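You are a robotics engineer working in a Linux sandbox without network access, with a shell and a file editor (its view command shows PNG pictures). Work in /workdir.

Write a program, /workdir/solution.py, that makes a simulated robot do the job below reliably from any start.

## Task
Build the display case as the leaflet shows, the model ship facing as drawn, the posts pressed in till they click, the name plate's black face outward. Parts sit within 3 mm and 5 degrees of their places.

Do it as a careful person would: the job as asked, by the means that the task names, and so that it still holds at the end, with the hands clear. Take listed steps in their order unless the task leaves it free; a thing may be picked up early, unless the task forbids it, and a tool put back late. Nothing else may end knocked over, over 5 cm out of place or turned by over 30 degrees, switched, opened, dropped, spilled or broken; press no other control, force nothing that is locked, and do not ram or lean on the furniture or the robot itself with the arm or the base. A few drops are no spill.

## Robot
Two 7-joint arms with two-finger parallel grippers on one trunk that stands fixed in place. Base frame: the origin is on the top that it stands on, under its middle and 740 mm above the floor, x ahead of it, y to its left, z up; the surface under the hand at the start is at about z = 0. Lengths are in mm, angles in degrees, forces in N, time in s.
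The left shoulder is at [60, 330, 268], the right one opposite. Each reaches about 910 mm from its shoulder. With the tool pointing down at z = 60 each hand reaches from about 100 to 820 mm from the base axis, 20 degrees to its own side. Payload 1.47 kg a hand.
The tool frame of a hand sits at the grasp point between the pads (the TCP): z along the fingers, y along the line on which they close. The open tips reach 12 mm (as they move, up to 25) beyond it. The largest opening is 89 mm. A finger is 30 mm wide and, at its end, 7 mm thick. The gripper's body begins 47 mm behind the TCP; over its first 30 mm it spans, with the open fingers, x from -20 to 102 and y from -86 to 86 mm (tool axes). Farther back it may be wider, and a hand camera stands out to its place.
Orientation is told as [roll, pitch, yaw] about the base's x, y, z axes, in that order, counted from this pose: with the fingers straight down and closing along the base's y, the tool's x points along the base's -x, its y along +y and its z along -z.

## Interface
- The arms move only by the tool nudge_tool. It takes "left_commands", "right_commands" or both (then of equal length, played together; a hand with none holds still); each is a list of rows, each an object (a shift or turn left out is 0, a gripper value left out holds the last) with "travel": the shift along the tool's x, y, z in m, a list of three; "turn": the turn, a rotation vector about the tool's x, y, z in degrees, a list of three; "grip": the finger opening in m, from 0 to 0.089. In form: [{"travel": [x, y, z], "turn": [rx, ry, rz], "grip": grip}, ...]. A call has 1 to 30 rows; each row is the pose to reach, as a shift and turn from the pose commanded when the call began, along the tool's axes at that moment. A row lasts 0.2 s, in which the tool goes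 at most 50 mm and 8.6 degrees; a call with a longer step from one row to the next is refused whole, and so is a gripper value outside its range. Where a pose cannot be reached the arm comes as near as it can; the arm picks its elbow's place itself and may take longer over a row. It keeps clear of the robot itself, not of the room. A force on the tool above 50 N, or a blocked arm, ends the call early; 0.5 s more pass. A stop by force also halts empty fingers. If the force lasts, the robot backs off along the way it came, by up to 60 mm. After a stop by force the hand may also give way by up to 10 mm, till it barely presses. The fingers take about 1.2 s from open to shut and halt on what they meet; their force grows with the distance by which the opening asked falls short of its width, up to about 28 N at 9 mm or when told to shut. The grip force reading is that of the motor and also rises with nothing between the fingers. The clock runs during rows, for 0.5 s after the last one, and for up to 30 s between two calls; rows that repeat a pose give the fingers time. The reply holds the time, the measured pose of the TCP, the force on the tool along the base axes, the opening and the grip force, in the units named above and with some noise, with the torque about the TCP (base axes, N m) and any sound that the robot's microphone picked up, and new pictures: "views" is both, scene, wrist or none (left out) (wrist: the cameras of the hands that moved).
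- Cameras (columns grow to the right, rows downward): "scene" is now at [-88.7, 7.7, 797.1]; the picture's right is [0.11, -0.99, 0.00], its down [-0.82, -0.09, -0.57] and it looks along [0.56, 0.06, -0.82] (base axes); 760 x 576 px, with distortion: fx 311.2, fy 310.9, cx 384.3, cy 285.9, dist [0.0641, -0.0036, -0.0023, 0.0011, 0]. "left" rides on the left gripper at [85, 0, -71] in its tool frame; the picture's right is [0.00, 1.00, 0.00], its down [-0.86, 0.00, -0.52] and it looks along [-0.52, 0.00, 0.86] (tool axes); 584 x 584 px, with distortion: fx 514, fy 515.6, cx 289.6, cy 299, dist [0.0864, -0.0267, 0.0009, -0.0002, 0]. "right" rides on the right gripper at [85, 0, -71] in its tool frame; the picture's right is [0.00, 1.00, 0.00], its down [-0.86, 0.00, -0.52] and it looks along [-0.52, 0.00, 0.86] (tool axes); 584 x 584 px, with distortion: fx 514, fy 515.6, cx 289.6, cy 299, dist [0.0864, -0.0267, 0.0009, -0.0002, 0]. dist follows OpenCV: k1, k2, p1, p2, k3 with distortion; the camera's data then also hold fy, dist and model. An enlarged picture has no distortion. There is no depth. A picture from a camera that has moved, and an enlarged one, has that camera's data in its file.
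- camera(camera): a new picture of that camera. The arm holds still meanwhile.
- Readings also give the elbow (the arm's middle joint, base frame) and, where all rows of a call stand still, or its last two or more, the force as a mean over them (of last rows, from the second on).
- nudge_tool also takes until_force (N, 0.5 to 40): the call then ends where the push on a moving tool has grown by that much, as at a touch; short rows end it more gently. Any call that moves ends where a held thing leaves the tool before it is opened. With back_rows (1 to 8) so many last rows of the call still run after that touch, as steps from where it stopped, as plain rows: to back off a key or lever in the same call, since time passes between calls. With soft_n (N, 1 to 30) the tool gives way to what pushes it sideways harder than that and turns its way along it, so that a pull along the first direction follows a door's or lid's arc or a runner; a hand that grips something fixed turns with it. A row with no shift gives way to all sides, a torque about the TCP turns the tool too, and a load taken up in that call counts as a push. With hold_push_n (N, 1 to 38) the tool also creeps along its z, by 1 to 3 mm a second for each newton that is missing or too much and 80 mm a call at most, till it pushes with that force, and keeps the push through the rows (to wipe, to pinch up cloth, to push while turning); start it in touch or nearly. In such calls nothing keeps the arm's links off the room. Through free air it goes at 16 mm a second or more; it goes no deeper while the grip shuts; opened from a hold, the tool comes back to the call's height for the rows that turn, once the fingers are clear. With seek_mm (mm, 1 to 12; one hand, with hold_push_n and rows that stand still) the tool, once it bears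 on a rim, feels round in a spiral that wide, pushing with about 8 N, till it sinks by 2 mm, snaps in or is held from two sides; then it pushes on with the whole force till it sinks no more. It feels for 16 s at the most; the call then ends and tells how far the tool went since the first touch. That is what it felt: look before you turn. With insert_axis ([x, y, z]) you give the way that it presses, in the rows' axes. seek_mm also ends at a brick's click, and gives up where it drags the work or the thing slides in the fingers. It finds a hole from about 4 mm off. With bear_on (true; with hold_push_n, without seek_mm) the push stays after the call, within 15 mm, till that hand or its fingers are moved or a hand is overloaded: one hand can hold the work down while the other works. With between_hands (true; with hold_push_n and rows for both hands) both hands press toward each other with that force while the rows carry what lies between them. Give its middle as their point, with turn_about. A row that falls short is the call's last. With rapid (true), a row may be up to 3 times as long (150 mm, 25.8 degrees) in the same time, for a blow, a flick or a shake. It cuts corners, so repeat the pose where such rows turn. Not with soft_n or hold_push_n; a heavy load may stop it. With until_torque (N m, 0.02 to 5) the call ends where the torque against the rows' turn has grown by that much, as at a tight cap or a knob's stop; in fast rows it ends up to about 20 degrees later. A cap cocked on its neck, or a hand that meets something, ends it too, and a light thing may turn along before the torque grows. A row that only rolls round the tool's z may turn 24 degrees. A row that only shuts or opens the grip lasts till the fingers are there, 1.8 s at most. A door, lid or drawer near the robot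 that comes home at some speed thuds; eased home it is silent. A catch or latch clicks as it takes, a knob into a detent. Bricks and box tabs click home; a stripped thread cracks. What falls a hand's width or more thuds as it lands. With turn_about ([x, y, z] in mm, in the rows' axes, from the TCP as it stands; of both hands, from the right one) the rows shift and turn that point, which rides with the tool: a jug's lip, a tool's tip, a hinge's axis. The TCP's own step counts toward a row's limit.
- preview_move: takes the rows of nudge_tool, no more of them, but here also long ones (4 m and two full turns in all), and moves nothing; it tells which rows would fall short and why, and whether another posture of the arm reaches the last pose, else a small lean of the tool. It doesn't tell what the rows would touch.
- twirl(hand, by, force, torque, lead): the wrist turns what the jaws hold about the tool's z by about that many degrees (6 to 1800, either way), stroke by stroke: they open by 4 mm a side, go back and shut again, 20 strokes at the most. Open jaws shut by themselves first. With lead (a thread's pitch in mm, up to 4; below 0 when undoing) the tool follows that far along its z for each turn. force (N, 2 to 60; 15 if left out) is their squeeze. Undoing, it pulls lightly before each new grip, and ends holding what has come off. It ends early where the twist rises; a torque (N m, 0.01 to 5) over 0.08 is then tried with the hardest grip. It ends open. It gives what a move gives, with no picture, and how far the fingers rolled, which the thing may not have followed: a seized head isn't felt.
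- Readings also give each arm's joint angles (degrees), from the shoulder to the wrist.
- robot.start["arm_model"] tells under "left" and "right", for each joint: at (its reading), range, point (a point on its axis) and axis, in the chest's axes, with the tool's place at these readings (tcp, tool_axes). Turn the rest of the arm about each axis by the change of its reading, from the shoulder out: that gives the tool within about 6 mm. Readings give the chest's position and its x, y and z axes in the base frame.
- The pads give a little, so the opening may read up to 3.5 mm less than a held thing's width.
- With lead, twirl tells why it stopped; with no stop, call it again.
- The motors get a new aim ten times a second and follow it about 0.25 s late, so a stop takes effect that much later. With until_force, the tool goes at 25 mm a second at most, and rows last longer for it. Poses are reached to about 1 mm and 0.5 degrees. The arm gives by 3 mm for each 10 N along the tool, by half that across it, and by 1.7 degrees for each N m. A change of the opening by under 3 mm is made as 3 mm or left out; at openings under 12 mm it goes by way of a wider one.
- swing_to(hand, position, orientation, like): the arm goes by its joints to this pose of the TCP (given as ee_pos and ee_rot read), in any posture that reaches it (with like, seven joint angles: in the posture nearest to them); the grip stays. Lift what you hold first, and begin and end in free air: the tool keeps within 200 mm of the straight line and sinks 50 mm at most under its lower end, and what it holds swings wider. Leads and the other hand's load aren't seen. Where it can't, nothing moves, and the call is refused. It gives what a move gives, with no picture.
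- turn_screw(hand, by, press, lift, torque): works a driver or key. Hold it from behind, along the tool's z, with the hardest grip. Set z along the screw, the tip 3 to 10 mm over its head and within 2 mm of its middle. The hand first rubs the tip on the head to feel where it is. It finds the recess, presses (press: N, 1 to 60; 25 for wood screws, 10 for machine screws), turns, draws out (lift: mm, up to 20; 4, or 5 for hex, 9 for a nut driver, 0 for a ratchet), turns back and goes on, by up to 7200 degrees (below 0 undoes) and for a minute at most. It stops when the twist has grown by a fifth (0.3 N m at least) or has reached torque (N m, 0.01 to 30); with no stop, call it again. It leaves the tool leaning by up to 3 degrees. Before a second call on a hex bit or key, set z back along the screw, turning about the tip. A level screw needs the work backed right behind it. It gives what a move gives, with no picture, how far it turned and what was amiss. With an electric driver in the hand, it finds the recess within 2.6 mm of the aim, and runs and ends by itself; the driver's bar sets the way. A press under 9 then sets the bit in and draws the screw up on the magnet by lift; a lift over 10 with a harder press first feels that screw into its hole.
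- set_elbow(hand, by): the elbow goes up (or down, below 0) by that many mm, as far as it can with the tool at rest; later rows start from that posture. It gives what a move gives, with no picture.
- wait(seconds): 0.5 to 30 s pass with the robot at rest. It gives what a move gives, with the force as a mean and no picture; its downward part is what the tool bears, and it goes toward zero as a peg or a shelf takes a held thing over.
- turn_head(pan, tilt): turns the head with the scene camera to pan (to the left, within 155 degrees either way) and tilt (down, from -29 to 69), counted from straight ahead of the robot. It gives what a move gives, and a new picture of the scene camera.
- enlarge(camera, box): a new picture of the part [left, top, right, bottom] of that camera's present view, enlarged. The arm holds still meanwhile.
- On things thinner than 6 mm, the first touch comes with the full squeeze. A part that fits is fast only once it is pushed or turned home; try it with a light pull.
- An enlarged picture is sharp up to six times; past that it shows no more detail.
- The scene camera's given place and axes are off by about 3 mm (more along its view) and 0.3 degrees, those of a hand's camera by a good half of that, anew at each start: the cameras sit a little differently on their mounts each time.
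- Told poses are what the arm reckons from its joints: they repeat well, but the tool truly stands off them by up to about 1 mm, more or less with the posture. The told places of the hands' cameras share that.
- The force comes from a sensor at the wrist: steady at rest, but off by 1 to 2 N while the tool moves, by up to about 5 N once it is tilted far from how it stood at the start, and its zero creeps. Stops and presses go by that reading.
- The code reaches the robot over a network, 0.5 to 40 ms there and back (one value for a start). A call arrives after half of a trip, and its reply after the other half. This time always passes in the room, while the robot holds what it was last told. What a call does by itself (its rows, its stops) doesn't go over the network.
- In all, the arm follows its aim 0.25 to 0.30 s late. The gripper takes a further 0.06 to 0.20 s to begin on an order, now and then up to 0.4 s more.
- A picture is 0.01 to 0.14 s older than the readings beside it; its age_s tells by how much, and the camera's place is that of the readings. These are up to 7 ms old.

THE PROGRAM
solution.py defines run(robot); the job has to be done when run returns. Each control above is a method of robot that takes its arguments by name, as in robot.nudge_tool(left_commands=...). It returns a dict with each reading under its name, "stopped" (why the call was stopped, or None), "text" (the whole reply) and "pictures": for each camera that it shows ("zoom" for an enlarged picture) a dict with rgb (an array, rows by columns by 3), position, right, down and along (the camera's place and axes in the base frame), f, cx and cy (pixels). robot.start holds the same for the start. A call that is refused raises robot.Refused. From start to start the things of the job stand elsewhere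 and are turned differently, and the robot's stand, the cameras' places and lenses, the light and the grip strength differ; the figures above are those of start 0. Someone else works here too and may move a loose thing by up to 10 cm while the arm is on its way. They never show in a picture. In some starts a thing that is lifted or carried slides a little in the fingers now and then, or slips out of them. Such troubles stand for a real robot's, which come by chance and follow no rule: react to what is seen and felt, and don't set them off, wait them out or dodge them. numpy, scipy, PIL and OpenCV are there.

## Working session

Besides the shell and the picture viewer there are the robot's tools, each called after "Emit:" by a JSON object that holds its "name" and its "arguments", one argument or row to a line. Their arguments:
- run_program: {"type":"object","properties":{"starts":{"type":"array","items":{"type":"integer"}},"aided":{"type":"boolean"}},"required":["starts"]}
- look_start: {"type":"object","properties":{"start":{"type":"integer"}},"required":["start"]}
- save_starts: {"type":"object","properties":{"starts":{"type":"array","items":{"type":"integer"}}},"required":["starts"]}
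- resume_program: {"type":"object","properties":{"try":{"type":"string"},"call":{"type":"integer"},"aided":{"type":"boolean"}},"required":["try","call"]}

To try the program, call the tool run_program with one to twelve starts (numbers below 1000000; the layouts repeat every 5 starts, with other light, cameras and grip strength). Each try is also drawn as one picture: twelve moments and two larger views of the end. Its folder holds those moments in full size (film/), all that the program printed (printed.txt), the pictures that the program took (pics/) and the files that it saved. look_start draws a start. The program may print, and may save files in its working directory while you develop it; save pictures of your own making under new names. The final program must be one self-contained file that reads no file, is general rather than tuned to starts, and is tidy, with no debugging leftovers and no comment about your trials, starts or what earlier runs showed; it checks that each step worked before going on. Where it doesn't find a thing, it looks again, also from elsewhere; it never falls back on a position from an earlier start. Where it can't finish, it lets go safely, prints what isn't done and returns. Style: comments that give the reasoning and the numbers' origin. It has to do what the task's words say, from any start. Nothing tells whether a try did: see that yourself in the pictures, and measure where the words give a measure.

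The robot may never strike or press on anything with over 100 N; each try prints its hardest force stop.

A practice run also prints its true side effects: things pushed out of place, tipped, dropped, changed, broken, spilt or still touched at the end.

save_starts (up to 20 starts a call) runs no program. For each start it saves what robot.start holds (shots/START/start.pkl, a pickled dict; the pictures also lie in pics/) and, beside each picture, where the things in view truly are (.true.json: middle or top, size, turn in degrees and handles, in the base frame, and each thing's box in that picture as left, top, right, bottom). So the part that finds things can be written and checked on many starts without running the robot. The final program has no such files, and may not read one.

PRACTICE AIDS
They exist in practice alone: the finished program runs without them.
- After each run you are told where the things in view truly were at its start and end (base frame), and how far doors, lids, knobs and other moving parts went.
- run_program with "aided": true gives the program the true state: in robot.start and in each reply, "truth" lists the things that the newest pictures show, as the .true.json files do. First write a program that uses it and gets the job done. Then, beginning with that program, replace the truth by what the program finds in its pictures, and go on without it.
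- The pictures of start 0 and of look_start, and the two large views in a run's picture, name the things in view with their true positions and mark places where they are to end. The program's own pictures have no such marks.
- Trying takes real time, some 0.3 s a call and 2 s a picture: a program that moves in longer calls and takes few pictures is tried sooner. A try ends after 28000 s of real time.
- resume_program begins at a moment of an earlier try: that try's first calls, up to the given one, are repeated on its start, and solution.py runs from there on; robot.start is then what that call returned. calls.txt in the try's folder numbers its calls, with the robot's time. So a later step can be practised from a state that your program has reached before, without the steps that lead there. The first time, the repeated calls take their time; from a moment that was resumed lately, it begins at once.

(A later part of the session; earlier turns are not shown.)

```bash
cd /workdir; cat dev/p1_geom.py; cat dev/p4_parts.py
```

```text
import contextlib
import copy
import dataclasses
import functools
import itertools
import re

import cv2
import numpy as np
from scipy.spatial.transform import Rotation

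UP = np.array([0.0, 0.0, 1.0])
TOOL_DOWN = np.diag([-1.0, 1.0, -1.0])      # the tool's axes at roll = pitch = yaw = 0


class Mishap(Exception):
    """A step went wrong; the message says how. It may be tried again."""


class Hopeless(Mishap):
    """A mishap that another try would not mend."""


# ---------------------------------------------------------------- poses (4 x 4 matrices, mm)

def pose(place=(0, 0, 0), axes=None):
    T = np.eye(4)
    T[:3, 3] = place
    if axes is not None:
        T[:3, :3] = axes
    return T


def turned(vector):
    """Axes turned by a rotation vector in degrees."""
    return Rotation.from_rotvec(np.asarray(vector, float), degrees=True).as_matrix()


def turn_of(axes):
    return Rotation.from_matrix(axes[:3, :3]).as_rotvec(degrees=True)


def upright(x, y, z, yaw):
    return pose((x, y, z), turned((0, 0, yaw)))


def hand_down(x, y, z, yaw, lean=0.0):
    """Fingers down. At yaw 0 the camera is on the -x side; lean tips the wrist to that side."""
    return pose((x, y, z), turned((0, 0, yaw)) @ turned((0, -lean, 0)) @ TOOL_DOWN)


def offset(six):
    return pose(six[:3], turned(six[3:6]))


def shifted(T, by):
    return pose(T[:3, 3] + by, T[:3, :3])


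def at_height(T, z):
    return shifted(T, UP * (z - T[2, 3]))


def backed(T, by):
    """The tool's pose drawn back along its fingers."""
    return T @ pose((0, 0, -by))


def raised(T, z):
    """The tool's pose with the fingers straight down, lifted to height z if it is lower."""
    return hand_down(*T[:2, 3], max(T[2, 3], z), yaw_of(T) + 180)


def apply(T, points):
    return np.asarray(points, float) @ T[:3, :3].T + T[:3, 3]


def inv(T):
    return pose(-T[:3, :3].T @ T[:3, 3], T[:3, :3].T)


def yaw_of(T):
    return np.degrees(np.arctan2(T[1, 0], T[0, 0]))


def lean_of(T):
    """The angle between the tool's fingers and straight down."""
    return np.degrees(np.arccos(np.clip(-T[2, 2], -1, 1)))


def wrap(angle, period=360.0):
    return (angle + period / 2) % period - period / 2


def gap(A, B):
    """Distance (mm) and angle (degrees) between two poses."""
    return (np.linalg.norm(A[:3, 3] - B[:3, 3]),
            np.linalg.norm(turn_of(A[:3, :3].T @ B[:3, :3])))


# ---------------------------------------------------------------- boxes: (low, high) corners, in space with a pose before them

def boxed(half_x, half_y, low, high, x=0.0, y=0.0):
    return (x - half_x, y - half_y, low), (x + half_x, y + half_y, high)


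def set_at(T, boxes, margin=0.0):
    return [(T, np.subtract(low, margin), np.add(high, margin)) for low, high in boxes]


def free_way(movers, standing, way, start=-150.0):
    """How far the movers, coming from start, get along the unit vector way before they meet a box.

    Two boxes overlap while they do so along all their axes and the cross products of these."""
    def spans(boxes):
        axes = np.array([T[:3, :3].T for T, _, _ in boxes])
        low, high = np.array([box[1:] for box in boxes], float).transpose(1, 0, 2)
        middles = np.einsum("ni,nij->nj", (low + high) / 2, axes) + [T[:3, 3] for T, _, _ in boxes]
        return middles, axes, axes * (high - low)[..., None] / 2

    (a, axes_a, half_a), (b, axes_b, half_b) = spans(movers), spans(standing)
    axes_a, axes_b = np.broadcast_arrays(axes_a[:, None], axes_b[None])
    crossed = np.cross(axes_a[:, :, :, None], axes_b[:, :, None]).reshape(len(a), len(b), 9, 3)
    tests = np.concatenate([axes_a, axes_b, crossed], 2).swapaxes(2, 3)
    reach = np.abs(half_a[:, None] @ tests).sum(2) + np.abs(half_b[None] @ tests).sum(2) + 1e-5
    apart, speed = ((b[None] - a[:, None])[:, :, None] @ tests)[:, :, 0], way @ tests
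    speed[np.abs(speed) < 1e-9] = 1e-9
    enter, leave = np.sort([(apart - reach) / speed, (apart + reach) / speed], 0)
    enter, leave = enter.max(-1), leave.min(-1)
    return enter[(enter < leave) & (leave > start)].min(initial=np.inf)


# ---------------------------------------------------------------- the kit
# Sizes are in mm, measured on the kit's parts in pictures from several sides. Each thing's frame
# lies in the middle of its foot, x along its length. A shape takes the eye's place in that frame
# and gives the edges to be seen from there and the boxes of the thing that may hide them.

def chain(*points):
    return ring(points)[:-1]


def crosswise(half_y, *profile):
    """Edges along y at these (x, z)."""
    return [chain((x, -half_y, z), (x, half_y, z))[0] for x, z in profile]


HOLES = [(-62, 49), (62, 49), (-62, -35), (62, -35)]        # in the plinth, whose front is at -y
SOCKETS = (-72, -24, 24, 72)        # along the post rack
POST_RACK = boxed(86, 12, 5, 20, y=112)
PANE_RACKS = [boxed(half, 7, 5, top, y=y) for y, half, top in
              ((85, 64.5, 21), (42, 64.5, 21), (-1, 44.5, 21), (-44, 44.5, 21), (-87, 36, 15))]


def plinth_shape(eye):
    return box_edges(*boxed(80, 67, 0, 22), eye), []


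def plinth_marks(eye):
    """The slot and the holes, which tell the plinth's front from its back."""
    holes = [edge for x, y in HOLES for edge in frame_edges(x, y, 5.5, 5.5, 22)]
    return frame_edges(0, -56, 31, 2.3, 22) + holes, []


def rack_shape(racks, slots):
    return lambda eye: ([edge for rack in racks for edge in box_edges(*rack, eye)] + slots, racks)


def tray_shape(half_x, half_y, racks):
    """The rim is under 3 mm thick; with both its edges in the shape, neither is taken for the other."""
    def shape(eye):
        rim = box_edges(*boxed(half_x, half_y, 0, 9), eye, outline_only=True)
        edges, solids = racks(eye)
        return rim + frame_edges(0, 0, half_x - 2.8, half_y - 2.8, 9) + edges, solids
    return shape


def posts_in_rack(eye):
    return [edge for x in SOCKETS for edge in box_edges(*boxed(7, 7, 20, 110, x, 112), eye, outline_only=True)], []


def ship_shape(eye):
    """The ship's nose points along x."""
    edges = crosswise(8, (-32, 48.1), (16, 48.1), (25.6, 37.5), (40.1, 30.7)) + crosswise(14, (-32, 28.9))
    edges += frame_edges(0, 0, 16, 16, 4.5) + (crosswise(14, (-32, 26)) if eye[0] < -32 else [])
    for s in (-1, 1):
        y = 8 * s
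        edges += chain((-32, y, 28.9), (-32, y, 48.1), (16, y, 48.1), (25.6, y, 37.5), (40.1, y, 30.7))
        edges += chain((-15, 24 * s, 27.8), (16, y, 27.8))          # the wing
        aside = np.cross((1, 0, 0), eye - (0, 19.3 * s, 32.5))      # a round engine's outline shifts with the eye
        for by in (4 * aside / np.linalg.norm(aside), -4 * aside / np.linalg.norm(aside)):
            edges += chain(by + (-32, 19.3 * s, 32.5), by + (-20, 19.3 * s, 32.5))
    hull = [boxed(24, 8, 26, 48, x=-8), boxed(4.8, 8, 28, 37.5, x=20.8), boxed(12, 8, 27, 30.5, x=28),
            boxed(5, 2, 47, 60, x=-28)]
    wings = [boxed(8.5, 24, 26, 28, x=-23.5), boxed(5, 21, 26, 28, x=-10), boxed(6, 15, 26, 28, x=1)]
    return edges, hull + wings


def post_shape(eye):
    """A square peg, a grooved shaft, and a top of four bevelled prongs round a core."""
    shaft = boxed(7, 7, 12, 101)
    edges = frame_edges(0, 0, 3, 3, 104) + frame_edges(0, 0, 5, 5, 0.6)
    edges += [(a, b) for a, b in box_edges(*shaft, eye, outline_only=True) if a[2] != b[2]]
    for x in (-1, 1):
        for y in (-1, 1):
            edges += chain((3 * x, 6 * y, 104), (6 * x, 6 * y, 104), (6 * x, 3 * y, 104))
            for z in (12, 101):
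                edges += chain((2 * x, 7 * y, z), (7 * x, 7 * y, z)) if eye[1] * y > 7 else []
                edges += chain((7 * x, 2 * y, z), (7 * x, 7 * y, z)) if eye[0] * x > 7 else []
    return edges, [shaft, boxed(5, 5, 0, 13), boxed(6, 6, 100, 104)]


def fallen_post_shape(eye):
    """Seen from the side, the faces mirror what is round them; the grooves and the peg stand out."""
    edges, solids = post_shape(eye)
    edges += [(a, b) for a, b in box_edges(*boxed(5, 5, 0.6, 12), eye, outline_only=True) if a[2] != b[2]]
    for side in (-1, 1):
        for lip in (-1.8, 1.8):
            edges += chain((7 * side, lip, 12), (7 * side, lip, 101)) if eye[0] * side > 7 + abs(eye[1]) / 3 else []
            edges += chain((lip, 7 * side, 12), (lip, 7 * side, 101)) if eye[1] * side > 7 + abs(eye[0]) / 3 else []
    return edges, solids


def plate_shape(eye):
    """A brass plate with bevelled edges and, on its front (-y), a black label."""
    edges = box_edges(*boxed(29.8, 1.3, 0.2, 24), eye, outline_only=True)
    label = ring([(-28.1, -1.5, 10), (28.1, -1.5, 10), (28.1, -1.5, 22), (-28.1, -1.5, 22)])
    return edges + (label if eye[1] < -1.5 else []), []


def label_shows(view, T):
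    """1 if the plate's label is seen black, -1 if brass is seen in its place, 0 if that is out of sight.

    The label fills the plate's upper half. Brass has some 70 % more red than blue in the sum of both."""
    colour = view.colour(apply(T, [(x, -1.5, z) for x in range(-26, 27, 2) for z in (13, 15, 17, 19, 21)]))
    if colour is None or apply(inv(T), view.eye)[1] > -30:
        return 0
    red, _, blue = colour
    return 1 if (red - blue) / (red + blue + 10) < 0.4 else -1


def lid_shape(eye):
    """A dark skirt, seen through the clear top, and a round knob."""
    edges = box_edges(*boxed(73, 53, 0, 7), eye, outline_only=True)
    for a, b in frame_edges(0, 0, 70, 50, 0):
        z = 0 if eye @ (a + b) < (a + b) @ (a + b) / 2 else 7      # a wall's inner face shows down to its foot
        edges.append((a + z * UP, b + z * UP))
    knob = ring([(10.8 * np.cos(t), 10.8 * np.sin(t), 29.6) for t in np.radians(np.arange(0, 360, 30))])
    return edges + knob, [boxed(9, 9, 9, 29)]


def fingers(T, width):
    """Boxes round all that the two fingers hide from their hand's camera."""
    return [(T, *boxed(15.5, thick / 2, -100, fingertip(width) - back, y=side * (width / 2 + thick / 2 + 0.5)))
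            for side in (-1, 1) for thick, back in ((8, -1), (17, 19), (60, 50))]


def walls(half_x, half_y, thick, high):
    return ([boxed(half_x, thick / 2, 0, high, y=side * (half_y - thick / 2)) for side in (-1, 1)]
            + [boxed(thick / 2, half_y, 0, high, x=side * (half_x - thick / 2)) for side in (-1, 1)])


@dataclasses.dataclass(eq=False)
class Thing:
    """Something on the table."""
    name: str
    shape: object
    solids: list                # boxes round what is not clear
    top: tuple = None           # a level rectangle to find it by: half sizes, x of its middle, height
    marks: object = None        # a shape that tells its front from its back
    give: float = 0.5           # how far the height of its foot is in doubt
    holder: object = None       # the arm, tray or plinth that holds it, if any does
    local: object = None        # its pose in the holder's frame, else in the base frame

    @property
    def T(self):
        return self.local if self.holder is None else self.holder.T @ self.local


@dataclasses.dataclass(eq=False)
class Part(Thing):
    """A part of the case."""
    grasps: list = None         # the usual tool poses in its frame
    width: float = 0.0          # its size between the fingers in these
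    seats: list = None          # its equally good poses in the plinth's frame
    depth: float = 0.0          # how deep it enters a seat
    # For taking it up where it has fallen:
    body: tuple = None          # a box round its main piece
    across: tuple = ()          # the axes along which the fingers can close on that anywhere
    spares: tuple = ()          # more grasps by which it can be seated
    tilts: list = None          # how it may lie: degrees about its x and y
    outline: object = None      # its shape then, if that differs
    flips: tuple = ()           # the axes about which half a turn leaves it looking much the same
    blur: tuple = (5, 5, 5)     # degrees about its axes by which a rough find may be off

    def __post_init__(self):
        self.home = self.holder, self.local
        self.middle = np.mean(self.body, 0)
        self.outline = self.outline or self.shape
        self.opening = min(self.width + 20, 72)
        # Carried at this height, its foot clears the posts by 35 mm (a slide may take 20 of them),
        # and the open fingers clear the lid's knob.
        self.clear = max(149 + self.grasps[0][2, 3], 195)
        self.rest = None            # the pose from which it was taken
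        self.lost = False           # it is not where it was thought to be, or not held as its seat needs
        self.tried = []             # the hand's poses in which it was not caught since
        self.seat = None            # the seat that it is on its way to
        self.misses = 0             # how often it has landed on that seat's rim
        self.placed = False         # let go in that seat
        self.down = False           # felt to be all the way in

    def flipped(self, T, axis):
        """The pose T turned half round one of the part's axes, through its middle."""
        return T @ pose(self.middle, turned(180 * np.eye(3)[axis])) @ pose(-self.middle)


def make_kit():
    """The plinth, the two trays, and the parts in the leaflet's order."""
    def tray(name, half_x, half_y, racks, slots, marks=None):
        inside = rack_shape(racks, slots)
        solids = [boxed(half_x, half_y, 0, 5), *walls(half_x, half_y, 2.8, 9), *racks]
        return Thing(name, tray_shape(half_x, half_y, inside), solids, (half_x, half_y, 0, 9), marks or inside)

    plinth = Thing("plinth", plinth_shape, [boxed(80, 67, 0, 22)], (80, 67, 0, 22), plinth_marks, give=0)
    post_tray = tray("post tray", 110, 140, [POST_RACK],
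                     [edge for x in SOCKETS for edge in frame_edges(x, 112, 5.2, 5.2, 20)], posts_in_rack)
    pane_tray = tray("pane tray", 100, 125, PANE_RACKS,
                     [edge for low, high in PANE_RACKS for edge in frame_edges(0, low[1] + 7, high[0] - 5.8, 1.8, high[2])])

    # The closed fingers reach 25 mm past the TCP. Each grip is as deep as the part allows, so
    # that it can slide a little and still be held.
    def from_above(x, z, yaws, leans=(0,)):
        return [hand_down(x, 0, z, yaw, lean) for yaw in yaws for lean in leans]

    def post(x, hole):
        body = boxed(7, 7, 0, 104)
        return Part("post", post_shape, [body], holder=post_tray, local=pose((x, 112, 8)),
                    grasps=from_above(0, 92, (90, 270)), width=14,
                    seats=[upright(*hole, 10, yaw) for yaw in (0, 90, 180, 270)], depth=12,
                    body=body, across=(0, 1), spares=from_above(0, 92, (0, 180)),
                    tilts=[(tilt, 0) for tilt in range(0, 91, 10)], outline=fallen_post_shape, flips=(0,), blur=(5, 5, 20))

    def pane(name, half, rack_y, x, y, yaw, clear=True):
        """The hand's camera sees a held pane only edge-on, so it has no shape and goes by its rack."""
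        body = boxed(half, 1.5, 0, 90)
        return Part(name, None, [] if clear else [body], holder=pane_tray, local=pose((0, rack_y, 8)),
                    grasps=from_above(0, 78, (0, 180)), width=3,
                    seats=[upright(x, y, 22, yaw + turn) for turn in (0, 180)], depth=92,
                    body=body, across=(0, 1) if half < 42 else (1,),
                    tilts=[(tilt, 0) for tilt in range(0, 91, 10)] + [(tilt, by) for tilt in (70, 80, 90) for by in (-10, 10)],
                    outline=lambda eye: (box_edges(*body, eye, outline_only=True), []))

    # Knocked over, the ship rests on its nose or its tail, tipped by 50 degrees.
    ship = Part("ship", ship_shape, [boxed(40, 24, 24, 38), boxed(34, 8, 24, 60), boxed(16, 16, 0, 24)], (24, 8, -8, 48),
                grasps=from_above(3, 56, (0, 180)), width=16, seats=[upright(0, 7, 16, 0)], depth=6,
                body=boxed(34, 8, 24, 48), spares=from_above(3, 56, (0, 180), (-25, 25)), tilts=[(0, 0), (0, 50), (0, -50)])
    lid = Part("lid", lid_shape, [*walls(73, 53, 5, 9), boxed(11, 11, 9, 30)], (73, 53, 0, 7),
               grasps=from_above(0, 38, (90, 270, 0, 180)), width=22,
               seats=[upright(0, 7, 107, yaw) for yaw in (0, 180)], depth=7,
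               body=boxed(73, 53, 0, 10), tilts=[(0, 0), (9, 0), (0, 9)])
    # The plate is taken by its ends, with the wrist leaning 15 degrees to the black face's side (-y):
    # that keeps the gripper's body 10 mm off the lid and the fingertips 7 mm off the front pane.
    plate = Part("name plate", plate_shape, [boxed(30, 1.5, 0, 24)], holder=pane_tray, local=pose((0, -87, 8)),
                 grasps=[backed(hand_down(0, -4, 11.4, 90, 15), 21)], width=60, seats=[upright(0, -56, 14, 0)], depth=8,
                 body=boxed(30, 1.5, 0, 24), across=(0, 1, 2),
                 tilts=[(tilt, by) for tilt in (0, 30, 60, 90) for by in (-15, 0, 15)], flips=(0, 1, 2), blur=(10, 10, 10))
    parts = [ship, *map(post, SOCKETS, HOLES),
             pane("star backdrop", 58.5, 85, 0, 49, 0, clear=False),
             pane("narrow pane", 38.5, -1, 62, 7, 90), pane("narrow pane", 38.5, -44, -62, 7, 90),
             pane("wide pane", 58.5, 42, 0, -35, 0), lid, plate]
    return plinth, post_tray, pane_tray, parts
```

```bash
cd /workdir; cat dev/p5_job.py
```

```text
# ---------------------------------------------------------------- the job

SURE, DOUBTFUL, FAIR = 0.55, 0.42, 0.3      # support of a fit: beyond doubt, worth a wider search, the least that counts
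ASIDE = [(0, 0), (0, 1.2), (0, -1.2), (1.2, 0), (-1.2, 0), (0, 2.4), (0, -2.4)]     # a mouth leads in from 1.2 mm off
INSPECTED = ("ship", "lid", "name plate")       # these are checked by sight; posts click, and panes are felt
HIGH = 300.0                # at this height a part clears the case by 55 mm, whichever way it is held
PADS = pose((0, 0, 10))     # the middle of the pads' contact, about which a held part tips


def outlook(hand, point, height):
    """A pose at this height, turned like hand, that has the point in clear view.

    The camera sees from 2 degrees off the fingers' direction to 37, where the fingertips begin."""
    T = hand_down(0, 0, height, yaw_of(hand) + 180)
    eye, ray = apply(T, MOUNT[:3, 3]), T[:3, :3] @ turned((0, -22, 0)) @ UP
    return shifted(T, point - eye - ray * (point[2] - eye[2]) / ray[2])


class Builder:
    def __init__(self, robot):
        self.robot = robot
        self.arms = [Arm(robot, "left"), Arm(robot, "right")]
        self.arm = None         # the arm that is out over the table; the other one is parked
        self.plinth, self.post_tray, self.pane_tray, self.parts = make_kit()
        self.stands = [self.plinth, self.post_tray, self.pane_tray]

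    @property
    def held(self):
        return next((part for part in self.parts if self.arm and part.holder is self.arm), None)

    # -- finding things

    def loaded_shape(self, thing):
        """The thing's shape, hidden where the parts that stand in it are in the way."""
        load = [np.sort(apply(part.local, box), axis=0) + [[-1.5], [1.5]]
                for part in self.parts if part.holder is thing for box in part.solids]

        def shape(eye):
            edges, solids = thing.shape(eye)
            return edges, solids + load
        return shape

    def floor(self, point):
        """The height of what a loose part stands on there: a tray's floor or the table."""
        for tray in (self.post_tray, self.pane_tray):
            if tray.T is not None and (np.abs(apply(inv(tray.T), point)[:2]) < tray.top[:2]).all():
                return 5.0
        return 0.0

    def settle(self, thing, view, T, span=20.0):
        """The best fit of a standing thing within span mm of T, and its support."""
        shape = self.loaded_shape(thing)
        if thing.holder is None:
            T = at_height(T, self.floor(T[:3, 3]) if isinstance(thing, Part) else 0.0)
        poses = [T @ upright(0, 0, 0, turn) for turn in (-1.6, -0.8, 0, 0.8, 1.6)]
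        fits = [fit([view], rough, shape, (2, 2, thing.give, 0, 0, 1), (3, 2, 1.5), lens=(0, 0, view.doubt, 0, 0, 0))[:2]
                for rough in (T, *sweep(view, poses, shape, span * np.eye(3)[:2]))]
        return max(fits, key=lambda found: found[1] - 0.008 * gap(found[0], T)[0])     # in doubt, the nearer one

    def search(self, thing, view, middle, radius):
        """Fits of a standing thing within radius of middle, as (pose, support, worth), the best first."""
        half_x, half_y, x, z = thing.top
        foot = self.floor(middle) if isinstance(thing, Part) else 0.0
        found = []
        for rough in rectangles(view, half_x, half_y, foot + z, middle, radius):
            ways = []
            for turn in (0, 180):
                T, support = self.settle(thing, view, rough @ upright(0, 0, 0, turn) @ pose((-x, 0, 0)), span=5)
                as_before = thing.T is not None and gap(T, thing.T)[1] < 45
                ways.append((T, support, likeness(view, T, thing.marks or thing.shape)[0] + 0.08 * as_before))
            T, support, marks = max(ways, key=lambda way: way[1] + 2 * way[2])
            found.append((T, support, support + marks))
        return sorted(found, key=lambda f: -f[2]) or [(pose(middle), 0.0, 0.0)]

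    def scene(self, close_on=None, radius=0.0):
        """The scene camera's picture, or the part of it that shows radius mm round a point."""
        view = View(self.robot.camera(camera="scene")["pictures"]["scene"])
        if close_on is None:
            return view
        size = np.array(view.rgb.shape[1::-1])
        # A box of under 130 pixels would be enlarged beyond what is sharp.
        half = np.clip(radius * view.f[0] / np.linalg.norm(close_on - view.eye) * 1.2, 65, size.min() / 2)
        middle = np.clip(view.pixels(close_on), half, size - half)
        box = [int(edge) for edge in (*(middle - half), *(middle + half))]
        return View(self.robot.enlarge(camera="scene", box=box)["pictures"]["zoom"])

    def survey(self, thing, middle, radius):
        """Find a thing with the scene camera, turning the head if the present view fails."""
        if self.arm:
            self.park(self.arm)
        size = np.hypot(*thing.top[:2])
        toward = np.degrees(np.arctan2(middle[1], middle[0]))
        for pan in (None, toward, toward + 30, toward - 30):
            if pan is not None:
                self.robot.turn_head(pan=float(pan), tilt=55.0)
            # A wide search is only rough, so each place that comes near the best gets an enlarged picture.
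            wide = self.search(thing, self.scene(middle if radius < 300 else None, radius + size), middle, radius)
            close = [self.search(thing, self.scene(T[:3, 3], size + 40), T[:3, 3], 25)[0]
                     for T, _, worth in wide if worth > wide[0][2] - 0.3]
            T, support, _ = max(close, key=lambda found: found[2])
            if support > DOUBTFUL:
                thing.holder, thing.local = None, T
                return
        raise Mishap(f"the {thing.name} is nowhere to be seen")

    def look(self):
        """A picture of the working hand's camera; a held part's pose is brought up to date by it."""
        view, part = self.arm.look(), self.held
        if part:
            self.follow(part, view)
            view.blockers += [(part.T, np.array(low) - 2, np.array(high) + 2) for low, high in part.solids]
        return view

    def follow(self, part, view):
        """Fit the held part: it may have slid down between the pads, or tipped about them."""
        if part.shape is None:
            return
        pads = raised(self.arm.T @ PADS, 0)
        spins = np.arange(-12, 12.1, 1.5) if part.name == "lid" else [0]        # the lid's knob is round

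        def fitted(T, reaches):
            # One picture tells little along its line of sight; what settles that is that things slide downward.
            freedom = (0.35, 0.5, 1.5, 0.3, 0.8, 2 if len(spins) > 1 else 0.3)
            T, support, _ = fit([view], T, part.shape, freedom, reaches, inv(T) @ pads)
            return T, support - 0.003 * sum(gap(T, part.T))

        T, support = fitted(part.T, (6, 4, 2.5, 1.5, 1.5))
        for aside, tips in ((2, np.arange(-9, 9.1, 1.0)), (15, np.arange(-24, 24.1, 1.5))):
            if support < (SURE if aside == 2 else DOUBTFUL):
                poses = [pads @ offset((0, 0, 9, 0, tip, 0)) @ upright(0, 0, 0, spin) @ inv(pads) @ part.T
                         for tip in tips for spin in (spins if aside == 2 else [0])]
                rough = sweep(view, poses, part.shape, (aside * pads[:3, 0], 17 * UP), count=6)
                T, support = max((T, support), *(fitted(R, (3, 2, 1.5, 1.5)) for R in rough), key=lambda f: f[1])
        if support > FAIR:
            part.local = inv(self.arm.T) @ T

    def locate(self, thing, hand, at, height):
        """Look at the thing from above, with its point at in clear view, and take its pose from that.

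        Someone may have moved it by 100 mm; then it is sought, and looked at anew."""
        for _ in range(5):
            self.travel(outlook(hand, apply(thing.T, at), height), height)
            view = self.look()
            T, support = self.settle(thing, view, thing.T)
            if support < SURE:
                T, support = max((T, support), self.search(thing, view, thing.T[:3, 3], 125)[0][:2], key=lambda f: f[1])
            if support < FAIR:
                self.survey(thing, thing.T[:3, 3], 200)
                continue
            moved, angle = gap(T, thing.T)
            thing.local = T
            if moved < 15 and angle < 10:
                return view
        raise Mishap(f"the {thing.name} is not seen clearly")

    def still_there(self, thing, view):
        """Whether a closer picture, which shows only a part of the thing, agrees with its pose."""
        shape = self.loaded_shape(thing)
        T, support, _ = fit([view], thing.T, shape, (0.3, 0.3, 0.3, 0, 0, 0.1), (3, 2, 1.5), trust=1.0)
        if support > SURE and gap(T, thing.T)[0] < 1.0:
            thing.local = at_height(T, thing.T[2, 3])
            return True
        return fit([view], thing.T, shape, (0.8, 0.8, 0.8, 0, 0, 0.2), (6, 4, 2.5), trust=1.0)[1] > FAIR

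    def calibrate(self):
        """Find the hand camera's true mount, which is off by up to 4 mm.

        The hand turns over the plinth: an error of the mount turns with it, the plinth does not."""
        arm, plinth = self.arm, self.plinth
        for _ in range(3):
            ahead = arm.bearing(plinth.T) + 180
            hands = [hand_down(*plinth.T[:2, 3], 200, ahead + turn) for turn in (-110, 0, 110)]
            views = [self.locate(plinth, hand, (0, 0, 22), 200) for hand in hands]
            T, support, fix = fit(views, plinth.T, self.loaded_shape(plinth), (30, 30, 0.1, 0.05, 0.05, 20),
                                  (14, 8, 5, 3, 2, 1.5), lens=(2, 2, 2, 0.2, 0.2, 0.2))
            if support > SURE:
                plinth.local = upright(*T[:2, 3], 0, yaw_of(T))
                arm.mount, arm.calibrated = arm.mount @ fix, True
                return
        raise Mishap(f"the {arm.side} hand's views of the plinth do not agree")

    # -- moving about

    def travel(self, T, height):
        """Go to T: straight if it is near, else up to height, across, and down."""
        arm = self.arm
        out, over = raised(arm.aim, height), raised(T, height)
        if np.linalg.norm((out - over)[:2, 3]) > 10 or gap(out, over)[1] > 8:
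            arm.go(out)
            arm.go(over)
        arm.go(T)

    def park(self, arm):
        """Out to the side, clear of the other arm and of the scene camera's view."""
        self.swing(arm, hand_down(450, arm.sign * 420, 330, 180))

    def swing(self, arm, T):
        """A swing may sag by 50 mm, so it starts where the hand and its load would still clear the case."""
        if lean_of(arm.aim) < 20 and not (self.held and arm is self.arm):
            arm.go(raised(arm.aim, 225))
        elif arm.z < HIGH - 5:
            arm.line(at_height(arm.aim, HIGH))
        arm.swing(T)

    def plan(self, part):
        """The arm, the grasp and the seat: what is in easy reach, by the arm at work if it is near enough."""
        def cost(choice):
            arm, grasp, seat = choice
            ends = [part.T @ grasp, self.plinth.T @ seat @ grasp]
            poses = ends + [raised(T, part.clear) for T in ends]
            poses += [outlook(T, at, max(part.clear, 225)) for T, at in zip(ends, (part.T[:3, 3], self.plinth.T[:3, 3]))]
            reach = max(np.linalg.norm((T[:3, 3] - arm.shoulder)[:2]) for T in ends)
            twist = sum(abs(wrap(yaw_of(T) - arm.bearing(T))) for T in ends)
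            return 50 * max(12 - min(map(arm.ease, poses)), 0) + reach - 100 * (arm is self.arm) + twist / 10

        return min(((arm, grasp, seat) for arm in self.arms for grasp in part.grasps for seat in part.seats), key=cost)

    def take_turn(self, arm):
        if self.arm is not arm:
            if self.arm:
                self.park(self.arm)
            self.arm = arm
        if not arm.calibrated:
            self.calibrate()

    # -- the steps for one part

    def pick(self, part, grasp):
        arm, stand = self.arm, part.holder or part
        height = max(part.clear, 225)
        arm.grip(part.opening)
        self.swing(arm, outlook(part.T @ grasp, part.T[:3, 3], height))
        self.locate(stand, part.T @ grasp, (inv(stand.T) @ part.T)[:3, 3], height)
        self.travel(backed(part.T @ grasp, 45), part.clear)
        view = self.look()
        T = part.T
        if part.shape:
            if part.holder in (self.post_tray, self.pane_tray):
                view.blockers += [(stand.T, *rack) for rack in stand.shape(UP)[1]]
            T, support = self.settle(part, view, T, span=5)
            if support < FAIR:
                raise Mishap(f"the {part.name} is not where it was")
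        elif not self.still_there(stand, view):
            raise Mishap(f"the {stand.name} is not where it was")
        else:
            T = part.T
        if part.name == "name plate" and label_shows(view, T) < 0:
            part.local = part.local @ upright(0, 0, 0, 180)
            raise Mishap("the name plate's black face is on the other side")
        G = T @ grasp
        arm.line(backed(G, 40))
        if arm.touch(G, 8) and gap(arm.T, G)[0] > 3:
            raise Mishap(f"the fingers met something on the way to the {part.name}")
        self.close_on(part, arm, G, grasp, part.width)
        arm.line(shifted(arm.aim, 20 * UP), step=8)

    def close_on(self, part, arm, G, grasp, width):
        """Shut the hand, which has been sent to G for this grasp."""
        arm.grip(0)
        if abs(arm.width - width) > 2:
            raise Mishap(f"the fingers closed to {arm.width} mm, not on the {part.name}")
        if not self.held:
            part.rest = part.T
        # The pads centre the part and square it to them; only its place along them is as found.
        off = inv(arm.T) @ G
        part.holder, part.local = arm, offset((off[0, 3], 0, off[2, 3], 0, turn_of(off)[1], 0)) @ inv(grasp)
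        self.arm, arm.pinch = arm, arm.width

    def seated(self, part):
        """The hand's pose that has the held part in its seat; after each miss, a little to another side."""
        return self.plinth.T @ part.seat @ pose((*ASIDE[part.misses % len(ASIDE)], 0)) @ inv(part.local)

    def carry(self, part):
        """Bring the part to 4 mm over its seat's mouth."""
        arm = self.arm
        for _ in range(3):
            self.locate(self.plinth, self.seated(part), (0, 0, 22), max(part.clear, 225))
            # The leaning hand comes in along its fingers, under the lid's edge; 25 mm leave room for a slide.
            self.travel(backed(shifted(self.seated(part), UP * (part.depth + 4)), 25), part.clear)
            if self.still_there(self.plinth, self.look()):
                break
        arm.touch(shifted(self.seated(part), UP * (part.depth + 4)), 4)

    def insert(self, part):
        """Lower the part till it bears. One that lands on the mouth's bevel is led in by a firmer push."""
        arm, clicks = self.arm, self.arm.clicks
        enough = 4.0 if part.name == "post" else 2.5        # a post bears on its catch 1 to 2.5 mm over its seat

        def short():
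            return arm.z - self.seated(part)[2, 3]

        for force in (5, 8, 12) if part.shape else (5, 7):      # more would tip a pane, unseen, in the fingers
            if short() > enough:
                arm.touch(shifted(self.seated(part), -4 * UP), force, step=3)
        if short() > enough:
            self.look()     # it may only have slid in the fingers
        # A pane that went most of the way is in its grooves, and pressing on its top will tell the rest.
        if short() > (enough if part.shape else 35):
            part.misses += 1
            raise Mishap(f"the {part.name} stops {short():.0f} mm over its seat")
        part.down = abs(short()) < enough
        if part.name == "post":
            for force in (14, 18, 22):
                if arm.clicks == clicks:
                    arm.press(force)
            part.down = arm.clicks > clicks

    def release(self, part):
        arm = self.arm
        arm.grip(part.opening)
        part.holder, part.local, part.placed = self.plinth, part.seat, True
        arm.line(backed(arm.aim, 45), step=15)

    def press_home(self, part):
        """Press on the part's top with the shut fingertips, which also tells its height."""
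        arm, clicks = self.arm, self.arm.clicks
        top = 104 if part.name == "post" else 90
        T = hand_down(*apply(part.T, (0, 0, top + 25.1)), yaw_of(arm.aim) + 180)
        arm.go(at_height(arm.aim, T[2, 3] + 35))
        arm.grip(0)
        arm.go(shifted(T, 35 * UP))
        arm.touch(shifted(T, -4 * UP), 6)
        if part.name == "post":
            for force in (16, 22, 30):
                if arm.clicks == clicks:
                    arm.press(force)
        over = arm.z - T[2, 3]
        arm.line(shifted(arm.aim, 20 * UP), step=15)
        if abs(over) > 2.5:
            raise Mishap(f"the {part.name} does not go home")
        part.down = True

    def inspect(self, part):
        """See that a part sits in its seat (the task allows 3 mm and 5 degrees); if not, it is to be taken again."""
        for plinth_moved in (False, True):
            view = self.locate(self.plinth, self.arm.aim, (0, 0, 22), 225) if plinth_moved else self.look()
            T = self.settle(part, view, part.T, span=12)[0]
            T, support, _ = fit([view], T, part.shape, (2, 2, 1, 1, 1, 2), (3, 2, 1.5))
            far, angle = gap(T, part.T)
            if support > FAIR and far < 2.5 and angle < 4:
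                return
        part.placed = False
        raise Mishap(f"the {part.name} is not seen in its seat")

    def fit_in(self, part):
        if part.lost:
            Rescue(self, part).run()
        if not part.placed:
            if not self.held:
                arm, grasp, part.seat = self.plan(part)
                self.take_turn(arm)
                self.pick(part, grasp)
            self.carry(part)
            self.insert(part)
            self.release(part)
        if not part.down:
            self.press_home(part)
        if part.name in INSPECTED:
            self.inspect(part)

    def recover(self, part, again):
        """Get into a state from which the part can be tried again; again tells that this is not its first mishap."""
        arm = self.arm
        if self.held and abs(arm.width - arm.pinch) < 2:
            if arm.z < part.clear:
                arm.line(shifted(arm.aim, UP * min(part.depth + 5, part.clear - arm.z)), step=10)
            return
        if self.held:
            x, y, z = (inv(self.plinth.T @ part.seat) @ part.T)[:3, 3]
            if np.hypot(x, y) < 4 and z < part.depth - min(part.depth / 2, 15):     # it left the fingers within its seat
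                part.holder, part.local, part.placed = self.plinth, part.seat, True
                part.down = part.name in INSPECTED
            else:
                part.holder, part.local, part.lost = None, part.T, True
        elif again:
            part.holder, part.local, part.lost = None, part.T, True
            part.placed = part.down = False
        self.withdraw(arm, max(arm.width, part.opening))

    def withdraw(self, arm, opening):
        """Open the hand and draw it back along its fingers; one that leans far goes on to its parking place."""
        arm.grip(opening)
        arm.line(backed(arm.aim, 60), step=15)
        if lean_of(arm.aim) > 20:
            self.park(arm)

    def give_up(self):
        """Set a held part down where it was taken from, and take the hands away."""
        part, arm = self.held, self.arm
        with contextlib.suppress(Mishap):
            if part:
                T = part.rest @ inv(part.local)
                T = T if lean_of(T) < 30 else raised(T, 0)
                self.swing(arm, at_height(T, HIGH))
                arm.touch(at_height(T, 20), 5, step=10)
                part.holder, part.local = None, part.T
                self.withdraw(arm, min(arm.width + 20, 89))
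        for arm in self.arms:
            with contextlib.suppress(Mishap):
                self.park(arm)

    def build(self):
        for arm in self.arms:
            arm.go(at_height(arm.aim, 340))     # over the leaflet, which is 265 mm high
            self.park(arm)
        for thing in self.stands:
            self.survey(thing, np.array([480.0, 0, 0]), 650)
        for part in self.parts:
            if part.T is None:
                self.survey(part, self.post_tray.T[:3, 3], 220)
        # Each hand that has work to do is calibrated while the plinth is bare; the first to work goes last.
        needed = [self.plan(part)[0] for part in self.parts]
        for arm in sorted(set(needed), key=needed.index, reverse=True):
            self.take_turn(arm)
        for part in self.parts:
            for tries in range(1, 11):
                try:
                    self.fit_in(part)
                    break
                except Mishap as mishap:
                    print(f"{part.name}: {mishap}")
                    if tries == 10 or isinstance(mishap, Hopeless):
                        raise
                    self.recover(part, again=tries > 1)
        self.park(self.arm)
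```

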